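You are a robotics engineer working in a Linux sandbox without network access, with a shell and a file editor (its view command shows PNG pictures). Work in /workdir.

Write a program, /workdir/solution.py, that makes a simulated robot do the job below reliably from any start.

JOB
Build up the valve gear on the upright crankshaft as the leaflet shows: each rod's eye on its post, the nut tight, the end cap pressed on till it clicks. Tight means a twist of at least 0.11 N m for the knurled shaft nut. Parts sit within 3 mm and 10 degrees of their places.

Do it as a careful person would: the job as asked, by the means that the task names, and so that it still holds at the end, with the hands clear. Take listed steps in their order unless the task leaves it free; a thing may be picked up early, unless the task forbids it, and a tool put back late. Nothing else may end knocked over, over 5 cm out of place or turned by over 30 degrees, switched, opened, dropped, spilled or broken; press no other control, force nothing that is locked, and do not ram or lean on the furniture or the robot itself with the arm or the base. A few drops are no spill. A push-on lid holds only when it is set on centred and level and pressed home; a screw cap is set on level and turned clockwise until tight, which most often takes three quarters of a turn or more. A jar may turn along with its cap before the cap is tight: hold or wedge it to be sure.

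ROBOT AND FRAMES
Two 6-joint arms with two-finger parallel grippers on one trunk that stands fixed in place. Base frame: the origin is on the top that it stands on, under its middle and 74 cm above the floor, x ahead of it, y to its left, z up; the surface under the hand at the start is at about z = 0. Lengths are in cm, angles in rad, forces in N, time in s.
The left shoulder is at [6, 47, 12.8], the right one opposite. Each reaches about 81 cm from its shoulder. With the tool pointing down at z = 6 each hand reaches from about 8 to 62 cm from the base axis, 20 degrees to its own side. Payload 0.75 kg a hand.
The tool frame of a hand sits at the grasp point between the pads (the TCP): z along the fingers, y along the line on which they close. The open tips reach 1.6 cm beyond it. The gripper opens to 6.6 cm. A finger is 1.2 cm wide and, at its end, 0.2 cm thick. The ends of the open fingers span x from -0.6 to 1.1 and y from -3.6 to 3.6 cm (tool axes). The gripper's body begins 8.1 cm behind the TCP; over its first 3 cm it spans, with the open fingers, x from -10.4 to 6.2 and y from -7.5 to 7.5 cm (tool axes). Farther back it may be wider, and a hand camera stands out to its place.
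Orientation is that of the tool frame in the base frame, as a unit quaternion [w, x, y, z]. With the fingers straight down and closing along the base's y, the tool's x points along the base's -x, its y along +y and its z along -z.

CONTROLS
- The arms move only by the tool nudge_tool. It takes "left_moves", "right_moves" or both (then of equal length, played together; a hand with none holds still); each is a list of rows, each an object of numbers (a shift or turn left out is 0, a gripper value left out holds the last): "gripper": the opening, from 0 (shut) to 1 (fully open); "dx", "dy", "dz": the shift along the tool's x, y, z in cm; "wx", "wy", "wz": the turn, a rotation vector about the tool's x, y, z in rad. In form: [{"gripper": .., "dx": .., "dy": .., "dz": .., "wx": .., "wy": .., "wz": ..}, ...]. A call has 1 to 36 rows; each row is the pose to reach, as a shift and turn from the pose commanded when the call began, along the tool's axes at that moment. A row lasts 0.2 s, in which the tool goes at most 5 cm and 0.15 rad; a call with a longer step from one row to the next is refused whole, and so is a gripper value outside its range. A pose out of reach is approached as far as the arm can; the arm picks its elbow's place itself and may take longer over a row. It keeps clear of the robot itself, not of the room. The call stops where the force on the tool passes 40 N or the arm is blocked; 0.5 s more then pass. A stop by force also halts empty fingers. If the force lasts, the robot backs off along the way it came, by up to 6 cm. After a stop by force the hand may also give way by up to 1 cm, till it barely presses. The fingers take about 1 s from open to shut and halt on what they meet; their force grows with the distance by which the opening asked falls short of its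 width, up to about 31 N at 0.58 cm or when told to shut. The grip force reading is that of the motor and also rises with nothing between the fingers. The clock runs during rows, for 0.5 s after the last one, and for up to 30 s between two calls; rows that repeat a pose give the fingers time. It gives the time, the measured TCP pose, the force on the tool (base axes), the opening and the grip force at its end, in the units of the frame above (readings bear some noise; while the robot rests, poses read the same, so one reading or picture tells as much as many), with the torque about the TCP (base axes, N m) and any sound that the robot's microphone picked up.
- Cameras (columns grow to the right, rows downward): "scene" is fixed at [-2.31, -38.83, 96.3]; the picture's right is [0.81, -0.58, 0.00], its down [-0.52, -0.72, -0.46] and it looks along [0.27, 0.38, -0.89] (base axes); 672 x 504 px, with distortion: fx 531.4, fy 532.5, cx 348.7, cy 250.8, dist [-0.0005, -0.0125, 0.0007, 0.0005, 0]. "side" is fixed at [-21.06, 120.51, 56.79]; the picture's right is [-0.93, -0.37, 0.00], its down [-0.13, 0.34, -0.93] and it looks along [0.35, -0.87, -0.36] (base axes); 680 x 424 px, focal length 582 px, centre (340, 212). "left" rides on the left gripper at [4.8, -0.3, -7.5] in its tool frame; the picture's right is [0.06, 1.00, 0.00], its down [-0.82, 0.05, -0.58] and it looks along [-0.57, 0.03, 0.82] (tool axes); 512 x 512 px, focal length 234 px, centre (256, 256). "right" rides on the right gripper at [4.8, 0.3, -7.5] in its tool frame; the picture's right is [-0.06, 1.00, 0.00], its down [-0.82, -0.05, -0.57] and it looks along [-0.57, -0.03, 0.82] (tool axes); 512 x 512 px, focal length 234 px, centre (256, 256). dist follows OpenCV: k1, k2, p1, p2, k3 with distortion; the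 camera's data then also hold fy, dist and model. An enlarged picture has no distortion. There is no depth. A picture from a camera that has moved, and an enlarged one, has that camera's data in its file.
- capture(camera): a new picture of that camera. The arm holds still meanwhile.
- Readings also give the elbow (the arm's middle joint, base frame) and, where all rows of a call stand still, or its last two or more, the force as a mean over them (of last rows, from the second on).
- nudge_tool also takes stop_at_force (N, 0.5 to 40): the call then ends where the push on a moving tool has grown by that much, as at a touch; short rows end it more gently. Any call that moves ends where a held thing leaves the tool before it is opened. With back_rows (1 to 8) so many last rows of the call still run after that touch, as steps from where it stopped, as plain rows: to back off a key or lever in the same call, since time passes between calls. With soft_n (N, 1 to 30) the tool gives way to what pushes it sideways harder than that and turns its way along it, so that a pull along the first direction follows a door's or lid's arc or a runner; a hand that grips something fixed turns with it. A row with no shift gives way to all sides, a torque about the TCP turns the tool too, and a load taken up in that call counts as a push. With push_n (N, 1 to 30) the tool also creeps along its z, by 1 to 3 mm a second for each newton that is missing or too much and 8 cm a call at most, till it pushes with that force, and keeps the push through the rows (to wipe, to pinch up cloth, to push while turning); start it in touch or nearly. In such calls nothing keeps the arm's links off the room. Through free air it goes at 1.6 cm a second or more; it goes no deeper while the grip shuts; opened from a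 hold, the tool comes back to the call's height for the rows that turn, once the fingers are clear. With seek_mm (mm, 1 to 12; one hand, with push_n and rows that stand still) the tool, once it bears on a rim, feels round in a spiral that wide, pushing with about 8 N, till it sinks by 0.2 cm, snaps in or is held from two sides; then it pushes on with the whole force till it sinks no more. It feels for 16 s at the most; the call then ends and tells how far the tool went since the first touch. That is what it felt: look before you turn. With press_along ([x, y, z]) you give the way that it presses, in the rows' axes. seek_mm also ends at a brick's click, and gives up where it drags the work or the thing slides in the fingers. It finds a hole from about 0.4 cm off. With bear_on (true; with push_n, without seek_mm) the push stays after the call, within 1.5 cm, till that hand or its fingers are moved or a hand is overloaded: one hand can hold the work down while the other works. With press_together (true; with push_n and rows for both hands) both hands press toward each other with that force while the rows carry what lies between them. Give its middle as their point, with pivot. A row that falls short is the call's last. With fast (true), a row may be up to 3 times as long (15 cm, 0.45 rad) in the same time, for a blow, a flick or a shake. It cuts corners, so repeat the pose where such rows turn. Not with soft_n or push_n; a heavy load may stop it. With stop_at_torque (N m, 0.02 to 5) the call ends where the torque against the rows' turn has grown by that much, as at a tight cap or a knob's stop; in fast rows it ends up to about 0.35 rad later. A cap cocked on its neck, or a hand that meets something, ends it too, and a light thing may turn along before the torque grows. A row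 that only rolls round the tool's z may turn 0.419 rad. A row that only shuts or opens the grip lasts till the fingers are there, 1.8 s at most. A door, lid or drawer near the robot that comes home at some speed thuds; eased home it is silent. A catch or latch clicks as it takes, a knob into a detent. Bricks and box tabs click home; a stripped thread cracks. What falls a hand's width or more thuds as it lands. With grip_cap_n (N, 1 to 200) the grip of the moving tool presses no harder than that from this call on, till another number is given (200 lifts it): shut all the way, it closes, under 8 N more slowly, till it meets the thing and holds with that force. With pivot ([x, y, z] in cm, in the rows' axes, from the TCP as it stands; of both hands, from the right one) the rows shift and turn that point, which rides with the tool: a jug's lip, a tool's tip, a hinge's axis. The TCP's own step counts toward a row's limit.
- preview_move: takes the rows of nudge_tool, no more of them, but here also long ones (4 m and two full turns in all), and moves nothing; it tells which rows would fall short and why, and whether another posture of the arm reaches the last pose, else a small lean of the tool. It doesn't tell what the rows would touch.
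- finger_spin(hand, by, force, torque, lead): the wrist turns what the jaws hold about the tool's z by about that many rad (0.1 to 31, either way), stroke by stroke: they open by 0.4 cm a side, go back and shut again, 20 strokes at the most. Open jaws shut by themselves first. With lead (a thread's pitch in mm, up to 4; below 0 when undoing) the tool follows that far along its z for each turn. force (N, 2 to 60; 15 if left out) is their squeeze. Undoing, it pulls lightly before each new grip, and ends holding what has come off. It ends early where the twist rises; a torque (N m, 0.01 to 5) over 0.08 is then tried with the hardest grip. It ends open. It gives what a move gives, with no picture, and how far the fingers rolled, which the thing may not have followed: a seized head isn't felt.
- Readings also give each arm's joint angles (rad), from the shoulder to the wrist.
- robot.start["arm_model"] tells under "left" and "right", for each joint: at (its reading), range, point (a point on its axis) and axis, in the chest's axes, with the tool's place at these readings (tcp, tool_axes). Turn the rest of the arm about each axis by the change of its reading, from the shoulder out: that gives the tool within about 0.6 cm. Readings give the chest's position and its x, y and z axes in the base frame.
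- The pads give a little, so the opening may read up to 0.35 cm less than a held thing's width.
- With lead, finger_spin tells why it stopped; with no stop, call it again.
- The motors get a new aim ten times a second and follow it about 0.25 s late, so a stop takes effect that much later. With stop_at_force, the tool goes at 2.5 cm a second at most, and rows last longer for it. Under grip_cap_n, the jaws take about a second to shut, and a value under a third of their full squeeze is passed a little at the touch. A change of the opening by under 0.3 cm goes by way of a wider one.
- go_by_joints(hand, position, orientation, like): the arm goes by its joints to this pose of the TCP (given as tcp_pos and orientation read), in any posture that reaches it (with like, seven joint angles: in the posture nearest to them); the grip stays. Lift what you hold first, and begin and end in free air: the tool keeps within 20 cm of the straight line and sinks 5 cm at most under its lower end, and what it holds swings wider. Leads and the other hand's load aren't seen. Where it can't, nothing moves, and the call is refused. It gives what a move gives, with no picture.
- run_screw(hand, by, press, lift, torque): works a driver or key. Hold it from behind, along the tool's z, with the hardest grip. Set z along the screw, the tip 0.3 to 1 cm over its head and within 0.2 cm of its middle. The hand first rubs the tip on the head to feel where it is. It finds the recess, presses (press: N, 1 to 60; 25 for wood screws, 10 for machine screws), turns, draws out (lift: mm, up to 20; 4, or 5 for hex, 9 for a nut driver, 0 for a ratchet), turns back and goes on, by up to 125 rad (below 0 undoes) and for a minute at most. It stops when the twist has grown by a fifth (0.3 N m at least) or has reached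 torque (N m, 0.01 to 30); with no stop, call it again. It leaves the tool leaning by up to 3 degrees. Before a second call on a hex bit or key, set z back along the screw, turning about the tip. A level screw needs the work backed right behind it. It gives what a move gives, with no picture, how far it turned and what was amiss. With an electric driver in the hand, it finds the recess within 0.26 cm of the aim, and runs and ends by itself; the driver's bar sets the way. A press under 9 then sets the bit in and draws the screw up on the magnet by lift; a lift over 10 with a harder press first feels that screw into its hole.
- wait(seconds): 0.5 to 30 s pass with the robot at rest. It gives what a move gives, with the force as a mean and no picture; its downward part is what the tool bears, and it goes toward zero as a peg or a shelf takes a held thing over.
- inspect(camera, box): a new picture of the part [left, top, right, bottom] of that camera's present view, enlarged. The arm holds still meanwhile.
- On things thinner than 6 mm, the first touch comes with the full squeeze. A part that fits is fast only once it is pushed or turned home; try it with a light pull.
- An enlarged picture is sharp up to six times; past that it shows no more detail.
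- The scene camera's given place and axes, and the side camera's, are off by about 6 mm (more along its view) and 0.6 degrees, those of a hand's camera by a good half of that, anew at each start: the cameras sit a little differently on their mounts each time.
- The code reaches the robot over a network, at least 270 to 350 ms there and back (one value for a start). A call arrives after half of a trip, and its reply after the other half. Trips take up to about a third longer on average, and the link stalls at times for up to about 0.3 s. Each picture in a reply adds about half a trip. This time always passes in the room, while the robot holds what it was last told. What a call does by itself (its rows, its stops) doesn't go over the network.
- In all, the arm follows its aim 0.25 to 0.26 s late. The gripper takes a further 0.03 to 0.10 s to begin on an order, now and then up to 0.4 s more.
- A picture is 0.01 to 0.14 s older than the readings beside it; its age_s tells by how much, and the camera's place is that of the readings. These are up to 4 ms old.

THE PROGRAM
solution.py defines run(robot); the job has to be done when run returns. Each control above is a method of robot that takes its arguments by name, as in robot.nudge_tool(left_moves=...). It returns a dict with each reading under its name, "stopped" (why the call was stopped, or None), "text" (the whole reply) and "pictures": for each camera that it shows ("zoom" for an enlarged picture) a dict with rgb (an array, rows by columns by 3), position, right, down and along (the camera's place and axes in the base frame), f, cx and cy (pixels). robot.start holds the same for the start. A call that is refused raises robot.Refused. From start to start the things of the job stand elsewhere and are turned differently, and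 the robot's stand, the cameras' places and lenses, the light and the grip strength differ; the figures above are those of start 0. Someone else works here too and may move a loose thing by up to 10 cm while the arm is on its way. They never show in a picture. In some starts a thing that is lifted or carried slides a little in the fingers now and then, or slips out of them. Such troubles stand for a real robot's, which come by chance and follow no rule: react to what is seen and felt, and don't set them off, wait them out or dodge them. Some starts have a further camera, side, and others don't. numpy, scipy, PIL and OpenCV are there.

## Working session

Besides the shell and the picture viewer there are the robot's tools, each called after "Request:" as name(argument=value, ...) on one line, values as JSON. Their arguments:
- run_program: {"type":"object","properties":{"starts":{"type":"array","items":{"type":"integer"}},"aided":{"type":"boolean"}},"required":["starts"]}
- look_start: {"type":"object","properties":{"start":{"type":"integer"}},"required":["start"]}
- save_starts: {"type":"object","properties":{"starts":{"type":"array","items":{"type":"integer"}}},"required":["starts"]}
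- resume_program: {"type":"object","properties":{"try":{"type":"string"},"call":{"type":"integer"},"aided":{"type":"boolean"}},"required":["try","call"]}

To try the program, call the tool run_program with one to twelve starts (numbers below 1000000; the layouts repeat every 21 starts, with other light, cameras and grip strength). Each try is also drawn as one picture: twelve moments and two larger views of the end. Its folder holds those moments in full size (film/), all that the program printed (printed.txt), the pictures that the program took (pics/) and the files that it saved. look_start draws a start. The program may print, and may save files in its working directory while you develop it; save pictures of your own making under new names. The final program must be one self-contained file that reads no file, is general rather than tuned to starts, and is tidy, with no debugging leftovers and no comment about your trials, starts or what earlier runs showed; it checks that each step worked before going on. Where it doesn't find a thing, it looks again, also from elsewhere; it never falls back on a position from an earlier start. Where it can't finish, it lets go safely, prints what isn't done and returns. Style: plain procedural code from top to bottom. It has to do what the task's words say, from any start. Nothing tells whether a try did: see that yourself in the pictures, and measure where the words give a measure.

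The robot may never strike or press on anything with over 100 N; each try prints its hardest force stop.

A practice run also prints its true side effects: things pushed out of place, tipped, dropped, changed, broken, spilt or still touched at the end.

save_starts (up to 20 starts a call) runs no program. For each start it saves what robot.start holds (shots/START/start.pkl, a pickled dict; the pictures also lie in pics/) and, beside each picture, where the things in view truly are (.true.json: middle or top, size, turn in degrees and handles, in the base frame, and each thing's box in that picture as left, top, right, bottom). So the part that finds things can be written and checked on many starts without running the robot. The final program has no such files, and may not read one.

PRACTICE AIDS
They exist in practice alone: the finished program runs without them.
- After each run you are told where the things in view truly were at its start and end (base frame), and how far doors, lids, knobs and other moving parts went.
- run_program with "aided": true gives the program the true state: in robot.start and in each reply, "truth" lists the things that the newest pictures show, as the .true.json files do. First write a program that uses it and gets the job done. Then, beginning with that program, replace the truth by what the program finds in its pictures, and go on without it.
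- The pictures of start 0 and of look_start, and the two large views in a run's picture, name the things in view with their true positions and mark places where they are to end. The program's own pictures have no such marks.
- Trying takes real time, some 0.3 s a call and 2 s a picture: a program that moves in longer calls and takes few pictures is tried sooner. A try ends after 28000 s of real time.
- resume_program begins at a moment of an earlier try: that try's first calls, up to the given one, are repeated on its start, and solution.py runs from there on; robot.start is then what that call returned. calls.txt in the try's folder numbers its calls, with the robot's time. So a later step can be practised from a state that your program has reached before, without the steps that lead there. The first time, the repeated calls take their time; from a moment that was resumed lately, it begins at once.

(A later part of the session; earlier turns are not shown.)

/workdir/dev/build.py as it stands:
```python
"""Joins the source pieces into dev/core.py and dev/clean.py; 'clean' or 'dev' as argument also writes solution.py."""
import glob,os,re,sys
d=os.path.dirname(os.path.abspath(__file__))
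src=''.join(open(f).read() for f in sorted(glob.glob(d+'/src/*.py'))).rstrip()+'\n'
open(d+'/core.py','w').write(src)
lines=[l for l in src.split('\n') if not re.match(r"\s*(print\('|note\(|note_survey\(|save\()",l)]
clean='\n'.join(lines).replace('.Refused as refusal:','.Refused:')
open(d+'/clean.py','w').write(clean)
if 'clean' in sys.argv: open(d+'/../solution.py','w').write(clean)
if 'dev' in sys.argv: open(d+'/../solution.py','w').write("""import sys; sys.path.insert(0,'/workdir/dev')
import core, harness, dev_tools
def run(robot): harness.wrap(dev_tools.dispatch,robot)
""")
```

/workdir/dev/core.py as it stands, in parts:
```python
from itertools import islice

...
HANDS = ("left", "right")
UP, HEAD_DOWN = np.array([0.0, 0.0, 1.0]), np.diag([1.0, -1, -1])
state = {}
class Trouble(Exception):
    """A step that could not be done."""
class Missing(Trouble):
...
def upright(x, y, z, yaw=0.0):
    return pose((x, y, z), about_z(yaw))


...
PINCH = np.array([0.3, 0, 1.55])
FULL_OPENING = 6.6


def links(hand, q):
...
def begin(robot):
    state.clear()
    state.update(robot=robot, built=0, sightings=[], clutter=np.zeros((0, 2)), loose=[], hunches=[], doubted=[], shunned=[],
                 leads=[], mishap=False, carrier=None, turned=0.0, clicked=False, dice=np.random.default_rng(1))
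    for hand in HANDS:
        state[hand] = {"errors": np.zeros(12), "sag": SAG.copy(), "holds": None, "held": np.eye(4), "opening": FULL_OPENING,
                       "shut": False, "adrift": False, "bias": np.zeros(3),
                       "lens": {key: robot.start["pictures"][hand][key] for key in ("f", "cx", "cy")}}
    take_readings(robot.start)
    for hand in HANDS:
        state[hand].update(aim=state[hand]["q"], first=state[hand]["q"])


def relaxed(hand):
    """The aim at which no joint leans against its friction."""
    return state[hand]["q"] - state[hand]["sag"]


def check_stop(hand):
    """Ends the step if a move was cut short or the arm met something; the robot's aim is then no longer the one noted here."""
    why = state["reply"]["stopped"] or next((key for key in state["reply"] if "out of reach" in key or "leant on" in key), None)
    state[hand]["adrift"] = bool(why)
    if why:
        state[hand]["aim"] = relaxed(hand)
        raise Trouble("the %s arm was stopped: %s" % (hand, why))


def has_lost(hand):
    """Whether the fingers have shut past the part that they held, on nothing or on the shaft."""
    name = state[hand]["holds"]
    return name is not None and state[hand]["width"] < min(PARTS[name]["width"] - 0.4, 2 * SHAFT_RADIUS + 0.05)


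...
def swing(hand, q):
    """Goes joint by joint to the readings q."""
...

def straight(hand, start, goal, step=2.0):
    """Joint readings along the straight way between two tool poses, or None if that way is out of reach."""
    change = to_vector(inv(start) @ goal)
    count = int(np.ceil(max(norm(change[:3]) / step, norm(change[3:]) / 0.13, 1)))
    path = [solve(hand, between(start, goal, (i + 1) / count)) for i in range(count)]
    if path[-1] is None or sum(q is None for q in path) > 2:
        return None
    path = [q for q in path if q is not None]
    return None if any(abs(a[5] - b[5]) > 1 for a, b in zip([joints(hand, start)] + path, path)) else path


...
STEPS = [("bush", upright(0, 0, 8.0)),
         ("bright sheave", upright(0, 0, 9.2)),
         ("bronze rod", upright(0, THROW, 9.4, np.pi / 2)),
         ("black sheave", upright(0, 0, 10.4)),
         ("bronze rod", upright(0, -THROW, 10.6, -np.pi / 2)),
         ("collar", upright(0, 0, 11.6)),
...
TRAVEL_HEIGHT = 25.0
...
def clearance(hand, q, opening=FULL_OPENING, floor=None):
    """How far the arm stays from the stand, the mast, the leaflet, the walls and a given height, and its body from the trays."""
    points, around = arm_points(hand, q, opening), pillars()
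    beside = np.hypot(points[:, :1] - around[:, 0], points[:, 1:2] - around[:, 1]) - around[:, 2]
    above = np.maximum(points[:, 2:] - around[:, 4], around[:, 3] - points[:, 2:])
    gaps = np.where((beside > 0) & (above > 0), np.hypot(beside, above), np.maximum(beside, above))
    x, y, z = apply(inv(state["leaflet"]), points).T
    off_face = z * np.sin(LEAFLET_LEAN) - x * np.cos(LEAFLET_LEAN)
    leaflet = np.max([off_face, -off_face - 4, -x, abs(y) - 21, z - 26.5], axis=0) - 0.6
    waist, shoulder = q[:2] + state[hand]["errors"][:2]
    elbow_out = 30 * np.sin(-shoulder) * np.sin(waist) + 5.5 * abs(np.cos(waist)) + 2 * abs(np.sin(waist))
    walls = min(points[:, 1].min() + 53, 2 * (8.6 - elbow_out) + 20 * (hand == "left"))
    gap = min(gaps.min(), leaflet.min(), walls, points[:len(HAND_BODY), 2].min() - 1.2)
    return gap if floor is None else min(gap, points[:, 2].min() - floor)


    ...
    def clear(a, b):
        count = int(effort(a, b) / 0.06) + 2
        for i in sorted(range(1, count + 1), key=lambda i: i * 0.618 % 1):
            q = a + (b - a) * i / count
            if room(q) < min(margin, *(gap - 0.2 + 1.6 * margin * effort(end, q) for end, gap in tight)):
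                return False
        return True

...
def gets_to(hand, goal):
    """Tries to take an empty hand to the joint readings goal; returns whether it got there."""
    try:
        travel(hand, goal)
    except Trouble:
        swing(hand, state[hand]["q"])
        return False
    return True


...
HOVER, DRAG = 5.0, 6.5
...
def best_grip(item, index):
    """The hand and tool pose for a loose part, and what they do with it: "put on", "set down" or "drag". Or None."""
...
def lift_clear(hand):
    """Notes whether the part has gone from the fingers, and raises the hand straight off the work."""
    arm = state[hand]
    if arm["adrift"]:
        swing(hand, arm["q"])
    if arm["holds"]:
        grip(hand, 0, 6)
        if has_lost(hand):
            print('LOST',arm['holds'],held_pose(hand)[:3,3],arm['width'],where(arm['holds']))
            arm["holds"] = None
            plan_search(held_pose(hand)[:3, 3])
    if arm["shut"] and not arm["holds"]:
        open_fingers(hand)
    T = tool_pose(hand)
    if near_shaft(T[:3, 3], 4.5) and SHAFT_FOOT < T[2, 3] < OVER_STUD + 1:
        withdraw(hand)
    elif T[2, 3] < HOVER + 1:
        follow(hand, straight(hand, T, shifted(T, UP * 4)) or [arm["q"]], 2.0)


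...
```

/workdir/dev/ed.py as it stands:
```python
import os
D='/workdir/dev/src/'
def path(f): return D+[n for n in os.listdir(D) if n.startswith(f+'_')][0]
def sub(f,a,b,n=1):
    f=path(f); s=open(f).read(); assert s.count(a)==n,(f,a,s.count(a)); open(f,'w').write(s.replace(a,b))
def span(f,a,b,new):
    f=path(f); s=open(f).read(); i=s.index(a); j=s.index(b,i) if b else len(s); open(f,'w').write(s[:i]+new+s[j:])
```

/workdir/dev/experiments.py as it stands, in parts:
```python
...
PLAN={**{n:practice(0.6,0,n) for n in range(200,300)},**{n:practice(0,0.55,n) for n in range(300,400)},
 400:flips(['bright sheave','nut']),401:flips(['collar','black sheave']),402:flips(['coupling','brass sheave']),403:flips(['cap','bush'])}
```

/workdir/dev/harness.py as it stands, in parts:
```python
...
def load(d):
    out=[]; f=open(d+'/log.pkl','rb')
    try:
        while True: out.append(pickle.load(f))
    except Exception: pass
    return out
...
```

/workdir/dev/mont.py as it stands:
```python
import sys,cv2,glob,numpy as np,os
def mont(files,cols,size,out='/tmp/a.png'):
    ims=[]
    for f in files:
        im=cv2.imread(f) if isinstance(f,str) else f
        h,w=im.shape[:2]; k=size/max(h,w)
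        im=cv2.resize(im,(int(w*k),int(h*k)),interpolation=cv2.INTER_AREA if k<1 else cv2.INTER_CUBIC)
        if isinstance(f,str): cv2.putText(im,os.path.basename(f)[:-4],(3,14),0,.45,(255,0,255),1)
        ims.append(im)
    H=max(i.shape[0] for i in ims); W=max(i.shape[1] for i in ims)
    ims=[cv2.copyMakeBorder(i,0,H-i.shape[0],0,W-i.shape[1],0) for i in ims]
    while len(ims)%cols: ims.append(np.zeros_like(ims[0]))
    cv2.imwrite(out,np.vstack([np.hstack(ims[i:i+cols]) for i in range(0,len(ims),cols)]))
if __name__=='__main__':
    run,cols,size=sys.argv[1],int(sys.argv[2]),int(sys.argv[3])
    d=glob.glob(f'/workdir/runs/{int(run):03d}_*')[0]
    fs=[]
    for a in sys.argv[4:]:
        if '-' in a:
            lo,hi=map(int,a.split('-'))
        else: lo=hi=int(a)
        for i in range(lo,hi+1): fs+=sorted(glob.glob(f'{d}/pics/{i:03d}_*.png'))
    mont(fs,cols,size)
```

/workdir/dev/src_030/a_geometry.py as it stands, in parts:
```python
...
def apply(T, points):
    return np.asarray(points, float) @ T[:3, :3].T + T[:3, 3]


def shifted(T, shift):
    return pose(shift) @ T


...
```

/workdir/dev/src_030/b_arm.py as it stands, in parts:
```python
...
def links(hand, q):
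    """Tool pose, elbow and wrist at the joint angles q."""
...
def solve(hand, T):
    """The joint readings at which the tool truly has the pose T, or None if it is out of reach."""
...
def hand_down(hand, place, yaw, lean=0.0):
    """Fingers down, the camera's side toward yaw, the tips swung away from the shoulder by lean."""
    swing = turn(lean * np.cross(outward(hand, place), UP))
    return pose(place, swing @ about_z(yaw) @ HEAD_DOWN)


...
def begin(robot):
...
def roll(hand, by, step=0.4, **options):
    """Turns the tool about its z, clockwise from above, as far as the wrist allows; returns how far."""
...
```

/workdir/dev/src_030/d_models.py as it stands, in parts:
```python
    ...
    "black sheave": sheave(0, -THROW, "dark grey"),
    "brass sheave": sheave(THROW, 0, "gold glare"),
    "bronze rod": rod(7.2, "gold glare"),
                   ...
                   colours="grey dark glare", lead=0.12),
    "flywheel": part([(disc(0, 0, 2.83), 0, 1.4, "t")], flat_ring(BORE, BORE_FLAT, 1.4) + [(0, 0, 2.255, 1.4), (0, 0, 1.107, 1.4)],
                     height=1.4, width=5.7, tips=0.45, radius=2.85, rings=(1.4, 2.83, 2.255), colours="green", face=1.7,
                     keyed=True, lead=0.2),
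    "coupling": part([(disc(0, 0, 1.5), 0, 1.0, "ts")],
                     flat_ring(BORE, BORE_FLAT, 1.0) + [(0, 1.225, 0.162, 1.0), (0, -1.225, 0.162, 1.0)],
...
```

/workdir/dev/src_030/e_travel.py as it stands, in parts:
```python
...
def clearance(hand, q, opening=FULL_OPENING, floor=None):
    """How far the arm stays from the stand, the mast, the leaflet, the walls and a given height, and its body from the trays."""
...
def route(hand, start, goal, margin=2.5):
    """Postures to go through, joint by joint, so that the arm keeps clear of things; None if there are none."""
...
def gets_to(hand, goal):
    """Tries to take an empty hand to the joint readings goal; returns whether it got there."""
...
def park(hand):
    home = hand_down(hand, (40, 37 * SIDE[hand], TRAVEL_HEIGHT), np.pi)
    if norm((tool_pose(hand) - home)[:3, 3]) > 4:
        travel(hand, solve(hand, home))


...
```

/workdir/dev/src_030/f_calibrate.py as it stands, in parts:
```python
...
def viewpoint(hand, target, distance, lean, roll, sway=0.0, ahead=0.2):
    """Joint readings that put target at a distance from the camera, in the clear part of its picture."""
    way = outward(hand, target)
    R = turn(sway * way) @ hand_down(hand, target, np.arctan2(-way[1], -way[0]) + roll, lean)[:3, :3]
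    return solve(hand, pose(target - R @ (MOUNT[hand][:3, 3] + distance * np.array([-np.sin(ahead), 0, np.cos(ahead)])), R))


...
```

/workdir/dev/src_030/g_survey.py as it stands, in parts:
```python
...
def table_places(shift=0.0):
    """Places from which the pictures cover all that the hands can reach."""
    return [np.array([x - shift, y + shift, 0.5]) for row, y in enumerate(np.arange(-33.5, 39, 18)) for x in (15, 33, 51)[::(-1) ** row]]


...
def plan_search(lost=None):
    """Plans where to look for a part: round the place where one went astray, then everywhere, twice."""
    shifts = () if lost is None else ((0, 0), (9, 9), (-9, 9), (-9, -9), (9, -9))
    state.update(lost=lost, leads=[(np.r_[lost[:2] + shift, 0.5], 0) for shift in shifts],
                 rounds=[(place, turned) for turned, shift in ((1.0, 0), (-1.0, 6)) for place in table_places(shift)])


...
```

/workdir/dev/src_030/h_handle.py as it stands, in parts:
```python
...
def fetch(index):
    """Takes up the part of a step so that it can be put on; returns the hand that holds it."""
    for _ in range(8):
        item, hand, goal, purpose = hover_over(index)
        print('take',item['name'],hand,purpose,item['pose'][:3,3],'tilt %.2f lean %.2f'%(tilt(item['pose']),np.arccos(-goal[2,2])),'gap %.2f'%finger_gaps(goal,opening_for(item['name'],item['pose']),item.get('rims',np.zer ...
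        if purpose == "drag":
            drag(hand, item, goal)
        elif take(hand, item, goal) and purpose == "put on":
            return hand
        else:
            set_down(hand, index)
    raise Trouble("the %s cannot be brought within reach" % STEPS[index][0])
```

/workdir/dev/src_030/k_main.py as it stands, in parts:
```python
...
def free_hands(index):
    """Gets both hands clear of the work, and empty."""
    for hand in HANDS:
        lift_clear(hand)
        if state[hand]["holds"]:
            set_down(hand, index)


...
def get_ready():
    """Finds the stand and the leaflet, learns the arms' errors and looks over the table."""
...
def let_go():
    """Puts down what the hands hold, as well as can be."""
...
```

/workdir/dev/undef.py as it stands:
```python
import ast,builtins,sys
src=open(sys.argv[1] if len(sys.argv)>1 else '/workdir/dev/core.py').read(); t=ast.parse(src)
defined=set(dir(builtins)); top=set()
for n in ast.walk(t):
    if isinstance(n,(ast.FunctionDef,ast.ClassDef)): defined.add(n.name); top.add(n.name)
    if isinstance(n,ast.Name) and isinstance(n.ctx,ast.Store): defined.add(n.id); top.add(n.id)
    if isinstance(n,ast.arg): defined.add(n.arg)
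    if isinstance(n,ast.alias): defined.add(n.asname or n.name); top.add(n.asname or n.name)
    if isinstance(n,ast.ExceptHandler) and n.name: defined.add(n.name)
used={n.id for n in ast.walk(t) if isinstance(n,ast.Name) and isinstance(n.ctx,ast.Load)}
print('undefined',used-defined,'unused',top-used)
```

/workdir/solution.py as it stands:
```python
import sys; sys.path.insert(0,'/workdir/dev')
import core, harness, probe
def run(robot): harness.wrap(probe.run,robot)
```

```bash
cd /workdir && python3 - <<'E'
import sys; sys.path.insert(0,'dev')
from ed import *
sub('b','"shut": False, "adrift": False, "bias": np.zeros(3),','"shut": False, "adrift": False, "leaning": False, "room": ELBOW_ROOM[hand], "bias": np.zeros(3),')
sub('b','state[hand].update(aim=state[hand]["q"], first=state[hand]["q"])','state[hand].update(aim=state[hand]["q"], first=state[hand]["q"], unhindered=state[hand]["q"])')
sub('b','FULL_OPENING = 6.6\n','FULL_OPENING = 6.6\nELBOW_ROOM = {"left": 15.0, "right": 4.9}\n')
span('b','    why = state["reply"]["stopped"] or next(','def has_lost','''    arm, reply = state[hand], state["reply"]
    why = reply["stopped"] or next((key for key in reply if "out of reach" in key or "leant on" in key), None)
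    arm.update(adrift=bool(why), leaning=any("leant on" in key for key in reply))
    if why:
        arm["aim"] = relaxed(hand)
        raise Trouble("the %s arm was stopped: %s" % (hand, why))
    arm["unhindered"] = arm["q"]


''')
sub('b','def straight(hand','''def recover_aim(hand):
    """Takes up the aim afresh after a stop. An arm that leans on something first goes back, and from then on keeps its elbow in."""
    arm = state[hand]
    if arm["leaning"]:
        arm["room"] -= 0.25
        with suppress(Trouble):
            swing(hand, arm["unhindered"])
    swing(hand, arm["q"])


def straight(hand''')
sub('a','from itertools import islice','from contextlib import suppress\nfrom itertools import islice')
sub('e','''        swing(hand, state[hand]["q"])
        return False''','''        recover_aim(hand)
        return False''')
sub('k','''        swing(hand, arm["q"])
''','''        recover_aim(hand)
''')
sub('e','''    elbow_out = 30 * np.sin(-shoulder) * np.sin(waist) + 5.5 * abs(np.cos(waist)) + 2 * abs(np.sin(waist))
    walls = min(points[:, 1].min() + 53, 2 * (8.6 - elbow_out) + 20 * (hand == "left"))
''','''    elbow_out = (30 * np.sin(-shoulder) - 2) * np.sin(waist) + 3.3 * abs(np.cos(waist))
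    walls = min(points[:, 1].min() + 53, 3 * (state[hand]["room"] - elbow_out))
''')
E
cp dev/core.py /tmp/core_old.py; python3 dev/build.py dev; python3 dev/undef.py
cat > /tmp/cov2.py <<'E'
import sys; sys.path.insert(0,'/workdir/dev')
import importlib, pickle, numpy as np
C=importlib.import_module(sys.argv[2]); globals().update({k:v for k,v in vars(C).items() if not k.startswith('__')})
d,_=pickle.load(open('/workdir/runs/031_start76/state_step0.pkl','rb')); state.clear(); state.update(d)
for h in HANDS: state[h]['room']={'left':15,'right':4.9}[h]
state['loose']=[]; state['clutter']=np.zeros((0,2)); rng=np.random.default_rng(0)
name=sys.argv[1].replace('_',' '); idx=[n for n,_ in STEPS].index(name)
print(name,sys.argv[2]); ys=np.arange(-14,-47,-2.5)
print('     ',' '.join('%3d'%y for y in abs(ys)))
for x in np.arange(28,0,-2.5):
    row=''
    for y in ys:
        r=best_grip(dict(name=name,pose=upright(x,y,0,rng.uniform(0,6.3)),sure=True,score=.8),idx); row+='  '+(' .' if r is None else r[0][0]+'%d'%(10*np.arccos(min(1,-r[1][2,2]))))
    print('%4d '%x+row,flush=True)
E
(timeout 250 python3 /tmp/cov2.py nut core > /tmp/o1 & cd /tmp; timeout 250 python3 /tmp/cov2.py nut core_old > /tmp/o2; wait); cat /tmp/o1 /tmp/o2
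```

```text
undefined {'note_survey', 'note', 'save'} unused {'_', 'run'}
nut core
       14  16  19  21  24  26  29  31  34  36  39  41  44  46
  28   r0  r0  r0  r0  r0  r0  r0  r0  r0  r1  r1  r0  r0  r0
  25   r0  r0  r0  r0  r0  r0  r0  r1  r1  r1  r1  r1  r0  r0
  23   r0  r0  r0  r0  r0  r0  r1  r1  r2  r2  r2  r2  r1  r0
  20   r0  r0  r0  r0  r0  r0  r1  r2  r3  r4  r4  r2  r2  r4
  18   r0  r0  r0  r0  r0  r1  r2  r2  r4  r4  r4  r4  r2  r6
  15   r0  r0  r0  r0  r0  r1  r2  r4  r4  r6  r6  r4  r4  r6
  13   r0  r0  r0  r0  r1  r1  r2  r4  r4  r6  r6  r6   .   .
  10   r0  r0  r0  r0  r1  r2  r3  r4  r6  r6  r6   .   .   .
   8   r0  r0  r0  r0  r1  r2  r3  r4  r6  r6  r6   .   .   .
   5   r0  r0  r0  r0  r1  r2  r3  r4  r6  r6   .   .   .   .
   3   r0  r0  r0  r0  r1  r2  r3  r4  r6  r6  r6   .   .   .
   0   r0  r0  r0  r0  r1  r2  r3  r4  r6  r6  r6   .   .   .
nut core_old
       14  16  19  21  24  26  29  31  34  36  39  41  44  46
  28   r0  r0  r0  r0  r0  r0  r0  r0  r0  r1  r0  r0  r0  r0
  25   r0  r0  r0  r0  r0  r0  r0  r1  r1  r1  r1  r1  r0  r0
  23   r0  r0  r0  r0  r0  r0  r1  r2  r2  r2  r2  r2  r0  r0
  20   r0  r0  r0  r0  r0  r1  r2  r2  r4  r4  r2  r2  r2  r4
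  18   r0  r0  r0  r0  r1  r1  r2  r4  r4  r4  r4  r2  r2  r4
  15   r0  r0  r0  r0  r1  r2  r3  r4  r4  r6  r4  r4  r4  r6
  13   r0  r0  r0  r0  r1  r2  r3  r4  r6  r6  r6  r6   .   .
  10   r0  r0  r0  r0  r1  r2  r4  r4  r6  r6  r6   .   .   .
   8   r0  r0  r0  r0  r1  r2  r4  r4  r6  r6  r6   .   .   .
   5   r0  r0  r0  r0  r1  r2  r3  r4  r6  r6   .   .   .   .
   3   r0  r0  r0  r0  r1  r2  r4  r4  r6  r6  r6   .   .   .
   0   r0  r0  r0  r0  r1  r2  r4  r4  r6  r6  r6   .   .   .
```

```bash
cd /workdir && cat > /tmp/t.py <<'E'
import sys,time; sys.path.insert(0,'/workdir/dev')
from dv import *
import glob
def out(q): 
    w,s=q[:2]+state['right']['errors'][:2]; return (30*np.sin(-s)-2)*np.sin(w)+3.3*abs(np.cos(w))
for run in ('031_start76','029_start71','029_start57'):
    d,_=pickle.load(open('/workdir/runs/%s/state_step0.pkl'%run,'rb')); state.clear(); state.update(d)
    for h in HANDS: state[h]['room']=ELBOW_ROOM[h]; state[h]['width']=6.6
    state['loose']=[]; state['clutter']=np.zeros((0,2))
    home=solve('right',hand_down('right',(40,-37,TRAVEL_HEIGHT),np.pi))
    for name,x,y in (('nut',19.9,-35.5),('coupling',9.4,-35.3),('flywheel',11.5,-28.2),('flywheel',20.5,-29.6),('brass sheave',13.9,-30.8),('flywheel',7.5,-23.6),('collar',15,-38),('cap',22,-39)):
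        t=time.process_time(); idx=[n for n,_ in STEPS].index(name)
        r=best_grip(dict(name=name,pose=upright(x,y,0,1.0),sure=True,score=.8),idx)
        if r is None: print(run,name,x,y,'NONE'); continue
        h,g,p=r; q=solve(h,shifted(g,UP*HOVER)); path=route(h,home,q); tag='roomy'
        if path is None: path=route(h,home,q,1.2); tag='tight'
        ps=[home]+(path or []); m=max([out(a+(b-a)*s) for a,b in zip(ps,ps[1:]) for s in np.linspace(0,1,30)] or [0])
        print(run,name,x,y,h,p,'lean %.2f'%np.arccos(-g[2,2]),'out hover %.2f grasp %.2f route %.2f'%(out(q),out(solve(h,g)),m),tag,path and len(path),'%.1fs'%(time.process_time()-t))
    for target in [p for s in (0,6) for p in table_places(s) if p[1]<-10 and p[0]<20]:
        for turned in (0,1,-1):
            v=[(lean,hand) for hand in HANDS for lean in (0,0.2,-0.25,0.4,-0.5,0.6) for rb in (0,.8,-.8) for q in [viewpoint(hand,target,32,lean,rb+turned,0,0.12)] if q is not None and clearance(hand,q,floor=15)>2.5]
            print(target,turned,len(v),v[:1],end='; ')
        print()
    target=apply(state['stand'],(0,0,5))
    vs=[viewpoint('right',target,di,l,r,s) for di in (26,31) for l in (-.15,.1,.35,.6) for r in (-2.4,-1.2,0,1.2,2.4) for s in (-.25,0,.25)]
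    c=np.array([clearance('right',q) for q in vs if q is not None]); print('calib',(c>5).sum(),(c>3).sum(),len(c),'home',clearance('right',home))
E
python3 /tmp/t.py
```

```text
031_start76 nut 19.9 -35.5 right set down lean 0.45 out hover 2.76 grasp 0.22 route 2.76 roomy 1 0.7s
031_start76 coupling 9.4 -35.3 right set down lean 0.60 out hover 2.73 grasp -1.86 route 2.74 roomy 1 0.8s
031_start76 flywheel 11.5 -28.2 right set down lean 0.25 out hover 4.33 grasp 0.57 route 4.33 roomy 1 0.3s
031_start76 flywheel 20.5 -29.6 right set down lean 0.15 out hover 4.29 grasp 1.43 route 4.29 roomy 1 0.3s
031_start76 brass sheave 13.9 -30.8 right set down lean 0.30 out hover 4.61 grasp 1.01 route 4.61 roomy 1 0.3s
031_start76 flywheel 7.5 -23.6 right set down lean 0.15 out hover 2.29 grasp -1.35 route 2.74 roomy 1 0.3s
031_start76 collar 15 -38 right set down lean 0.60 out hover 3.39 grasp 0.09 route 3.39 roomy 1 0.6s
031_start76 cap 22 -39 right set down lean 0.30 out hover 4.69 grasp 2.85 route 4.69 roomy 1 0.5s
[ 15.  -33.5   0.5] 0 3 [(-0.5, 'right')]; [ 15.  -33.5   0.5] 1 3 [(-0.5, 'right')]; [ 15.  -33.5   0.5] -1 3 [(-0.5, 'right')]; 
[ 15.  -15.5   0.5] 0 9 [(0.4, 'left')]; [ 15.  -15.5   0.5] 1 10 [(0.4, 'left')]; [ 15.  -15.5   0.5] -1 8 [(0.4, 'left')]; 
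[  9.  -27.5   0.5] 0 5 [(-0.25, 'right')]; [  9.  -27.5   0.5] 1 5 [(-0.25, 'right')]; [  9.  -27.5   0.5] -1 5 [(-0.25, 'right')]; 
calib 36 54 60 home 6.482893532401046
029_start71 nut 19.9 -35.5 right set down lean 0.45 out hover 2.76 grasp 0.22 route 2.76 roomy 1 0.6s
029_start71 coupling 9.4 -35.3 right set down lean 0.60 out hover 2.73 grasp -1.86 route 2.74 roomy 1 0.6s
029_start71 flywheel 11.5 -28.2 right set down lean 0.25 out hover 4.33 grasp 0.57 route 4.33 roomy 1 0.3s
029_start71 flywheel 20.5 -29.6 right set down lean 0.15 out hover 4.29 grasp 1.43 route 4.29 roomy 1 0.3s
029_start71 brass sheave 13.9 -30.8 right set down lean 0.30 out hover 4.61 grasp 1.01 route 4.61 roomy 1 0.3s
029_start71 flywheel 7.5 -23.6 right set down lean 0.15 out hover 2.29 grasp -1.35 route 2.74 roomy 1 0.3s
029_start71 collar 15 -38 right set down lean 0.60 out hover 3.39 grasp 0.09 route 3.39 roomy 1 0.5s
029_start71 cap 22 -39 right set down lean 0.30 out hover 4.69 grasp 2.85 route 4.69 roomy 1 0.4s
[ 15.  -33.5   0.5] 0 3 [(-0.5, 'right')]; [ 15.  -33.5   0.5] 1 3 [(-0.5, 'right')]; [ 15.  -33.5   0.5] -1 3 [(-0.5, 'right')]; 
[ 15.  -15.5   0.5] 0 9 [(0.4, 'left')]; [ 15.  -15.5   0.5] 1 10 [(0.4, 'left')]; [ 15.  -15.5   0.5] -1 8 [(0.4, 'left')]; 
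[  9.  -27.5   0.5] 0 5 [(-0.25, 'right')]; [  9.  -27.5   0.5] 1 5 [(-0.25, 'right')]; [  9.  -27.5   0.5] -1 5 [(-0.25, 'right')]; 
calib 35 54 60 home 6.482893532401046
029_start57 nut 19.9 -35.5 right set down lean 0.45 out hover 2.76 grasp 0.22 route 2.76 roomy 1 0.4s
029_start57 coupling 9.4 -35.3 right set down lean 0.60 out hover 2.73 grasp -1.86 route 2.74 roomy 1 0.4s
029_start57 flywheel 11.5 -28.2 right set down lean 0.25 out hover 4.33 grasp 0.57 route 4.33 roomy 1 0.3s
029_start57 flywheel 20.5 -29.6 right set down lean 0.15 out hover 4.29 grasp 1.43 route 4.29 roomy 1 0.3s
029_start57 brass sheave 13.9 -30.8 right set down lean 0.30 out hover 4.61 grasp 1.01 route 4.61 roomy 1 0.3s
029_start57 flywheel 7.5 -23.6 right set down lean 0.15 out hover 2.29 grasp -1.35 route 2.74 roomy 1 0.3s
029_start57 collar 15 -38 right set down lean 0.60 out hover 3.39 grasp 0.09 route 3.39 roomy 1 0.4s
029_start57 cap 22 -39 right set down lean 0.30 out hover 4.69 grasp 2.85 route 4.69 roomy 1 0.4s
[ 15.  -33.5   0.5] 0 3 [(-0.5, 'right')]; [ 15.  -33.5   0.5] 1 3 [(-0.5, 'right')]; [ 15.  -33.5   0.5] -1 3 [(-0.5, 'right')]; 
[ 15.  -15.5   0.5] 0 9 [(0.4, 'left')]; [ 15.  -15.5   0.5] 1 10 [(0.4, 'left')]; [ 15.  -15.5   0.5] -1 8 [(0.4, 'left')]; 
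[  9.  -27.5   0.5] 0 5 [(-0.25, 'right')]; [  9.  -27.5   0.5] 1 5 [(-0.25, 'right')]; [  9.  -27.5   0.5] -1 5 [(-0.25, 'right')]; 
calib 34 54 60 home 6.482893532401046
```

```bash
cd /tmp && cat > /tmp/t2.py <<'E'
import sys; sys.path.insert(0,'/workdir/dev')
import importlib, pickle, numpy as np
C=importlib.import_module(sys.argv[1]); globals().update({k:v for k,v in vars(C).items() if not k.startswith('__')})
d,_=pickle.load(open('/workdir/runs/031_start76/state_step0.pkl','rb')); state.clear(); state.update(d)
for h in HANDS: state[h]['room']={'left':15,'right':4.9}[h]; state[h]['width']=6.6
for target in [p for s in (0,6) for p in table_places(s)]:
    v=sorted((abs(lean)+.1*abs(rb)+.01*norm(target-SHOULDER[hand]),lean,rb,hand) for hand in HANDS for lean in (0,0.2,-0.25,0.4,-0.5,0.6) for rb in (0,.8,-.8) for q in [viewpoint(hand,target,32,lean,rb,0,0.12)] if q is not None and clearance(hand,q,floor=15)>2.5)
    print(target[:2],v[0][1:] if v else None)
E
python3 t2.py core > o1; python3 t2.py core_old > o2; diff o1 o2; head -8 o1
```

```text
[ 15.  -33.5] (-0.5, 0, 'right')
[ 33.  -33.5] (-0.25, 0, 'right')
[ 51.  -33.5] (0, 0, 'right')
[ 51.  -15.5] (0.2, 0, 'right')
[ 33.  -15.5] (0, 0, 'right')
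[ 15.  -15.5] (0, 0, 'right')
[15.   2.5] (0, 0, 'left')
[33.   2.5] (0.2, 0, 'left')
```

```bash
cd /workdir && tail -12 dev/experiments.py | cut -c1-200; cat >> dev/experiments.py <<'E'

def lean_test(robot):
    begin(robot); get_ready(); state['right']['room']=5.9; plan_search()
    for attempt in range(10):
        try:
            if attempt: state['mishap']=True; free_hands(11)
            print('FETCHED',fetch(11)); break
        except (Trouble,robot.Refused) as e: print('TROUBLE',e,state['right']['room'],state['right']['q'])
    let_go()
    for h in HANDS: park(h)
PLAN[202]=lean_test
E
python3 -c "
import sys; sys.path.insert(0,'dev'); import experiments; print(sorted(experiments.PLAN)); print(experiments.lean_test.__globals__['fetch'])"; cat solution.py
```

```text
            for k in range(3):
                try:
                    item,hand,goal,direct=hover_over(index)
                    print('FLIP',k,name,'%.2f'%tilt(item['pose']),core.where(name))
                    if tilt(item['pose'])==0: break
                    take(hand,item,goal); set_down(hand,index)
                except (Trouble,robot.Refused) as e: print('TROUBLE',e); free_hands(index)
            for it in state['loose']: it['stray']=False
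        for h in HANDS: park(h)
    return run
PLAN={**{n:practice(0.6,0,n) for n in range(200,300)},**{n:practice(0,0.55,n) for n in range(300,400)},
 400:flips(['bright sheave','nut']),401:flips(['collar','black sheave']),402:flips(['coupling','brass sheave']),403:flips(['cap','bush'])}
[200, 201, 202, 203, 204, 205, 206, 207, 208, 209, 210, 211, 212, 213, 214, 215, 216, 217, 218, 219, 220, 221, 222, 223, 224, 225, 226, 227, 228, 229, 230, 231, 232, 233, 234, 235, 236, 237, 238, 239, 240, 241, 242, 243, 244, 245, 246, 247, 248, 249, 250, 251, 252, 253, 254, 255, 256, 257, 258, 259, 260, 261, 262, 263, 264, 265, 266, 267, 268, 269, 270, 271, 272, 273, 274, 275, 276, 277, 278, 279, 280, 281, 282, 283, 284, 285, 286, 287, 288, 289, 290, 291, 292, 293, 294, 295, 296, 297, 298, 299, 300, 301, 302, 303, 304, 305, 306, 307, 308, 309, 310, 311, 312, 313, 314, 315, 316, 317, 318, 319, 320, 321, 322, 323, 324, 325, 326, 327, 328, 329, 330, 331, 332, 333, 334, 335, 336, 337, 338, 339, 340, 341, 342, 343, 344, 345, 346, 347, 348, 349, 350, 351, 352, 353, 354, 355, 356, 357, 358, 359, 360, 361, 362, 363, 364, 365, 366, 367, 368, 369, 370, 371, 372, 373, 374, 375, 376, 377, 378, 379, 380, 381, 382, 383, 384, 385, 386, 387, 388, 389, 390, 391, 392, 393, 394, 395, 396, 397, 398, 399, 400, 401, 402, 403]
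<function fetch at 0x7f46b4b7b600>
import sys; sys.path.insert(0,'/workdir/dev')
import core, harness, dev_tools
def run(robot): harness.wrap(dev_tools.dispatch,robot)
```

```bash
cd /workdir && sed -i "s/begin(robot); get_ready(); state\['right'\]\['room'\]=5.9; plan_search()/begin(robot); get_ready(); state['right']['room']=5.9; state['built']=11; plan_search()/" dev/experiments.py && grep -n "5.9" dev/experiments.py && cd /tmp && cat > /tmp/t3.py <<'E'
import sys; sys.path.insert(0,'/workdir/dev')
from dv import *
d,_=pickle.load(open('/workdir/runs/031_start76/state_step0.pkl','rb')); state.clear(); state.update(d)
def out(q): 
    w,s=q[:2]+state['right']['errors'][:2]; return (30*np.sin(-s)-2)*np.sin(w)+3.3*abs(np.cos(w))
it=[i for i in state['loose'] if i['name']=='nut'][0]; print(it['pose'][:3,3])
for room in (4.9,5.4,5.65,5.9,6.15,6.4):
    state['left']['room']=15; state['right']['room']=room
    h,g,p=best_grip(it,11); print(room,out(solve(h,shifted(g,UP*HOVER))),np.arccos(-g[2,2]))
class R:
    class Refused(Exception): pass
    def go_by_joints(s,**k):
        print('go',np.round(k['like'],2)); s.n+=1
        r={'stopped':None}
        for h in HANDS:
            T=links(h,state[h]['q'] if h!=k['hand'] else np.delete(k['like'],2))[0]
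            r[h+'_tcp_pos']=T[:3,3]; r[h+'_orientation']=np.roll(Rotation.from_matrix(T[:3,:3]).as_quat(),1); r[h+'_grip_width']=6.6
        if s.n in(1,2): r['the right upper arm leant on something, up to 5 N']=''
        return r
    n=0
state.update(robot=R())
for h in HANDS: state[h].update(unhindered=state[h]['q'],leaning=False,room=ELBOW_ROOM[h])
print(gets_to('right',solve('right',shifted(best_grip(it,11)[1],UP*HOVER))),state['right']['room'],state['right']['adrift'])
E
python3 /tmp/t3.py
```

```text
64:    begin(robot); get_ready(); state['right']['room']=5.9; state['built']=11; plan_search()
[ 20.357 -35.225   0.27 ]
4.9 3.5304345188344435 0.45000000000000007
5.4 3.5304345188344435 0.45000000000000007
5.65 3.5304345188344435 0.45000000000000007
5.9 3.5304345188344435 0.45000000000000007
6.15 3.5304345188344435 0.45000000000000007
6.4 6.056911747026001 0.2500000000000002
go [ 0.97 -0.16  0.    2.36 -0.29  1.33 -0.41]
go [ 0.29 -0.02  0.    1.5  -0.04  1.67  0.34]
go [ 0.29 -0.04  0.    1.49 -0.04  1.67  0.34]
False 4.65 False
```

```bash
cd /workdir && sed -i "s/\['room'\]=5.9/['room']=6.55/" dev/experiments.py && python3 -c "
import sys; sys.path.insert(0,'dev'); import experiments"
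```

```text
(no output)
```

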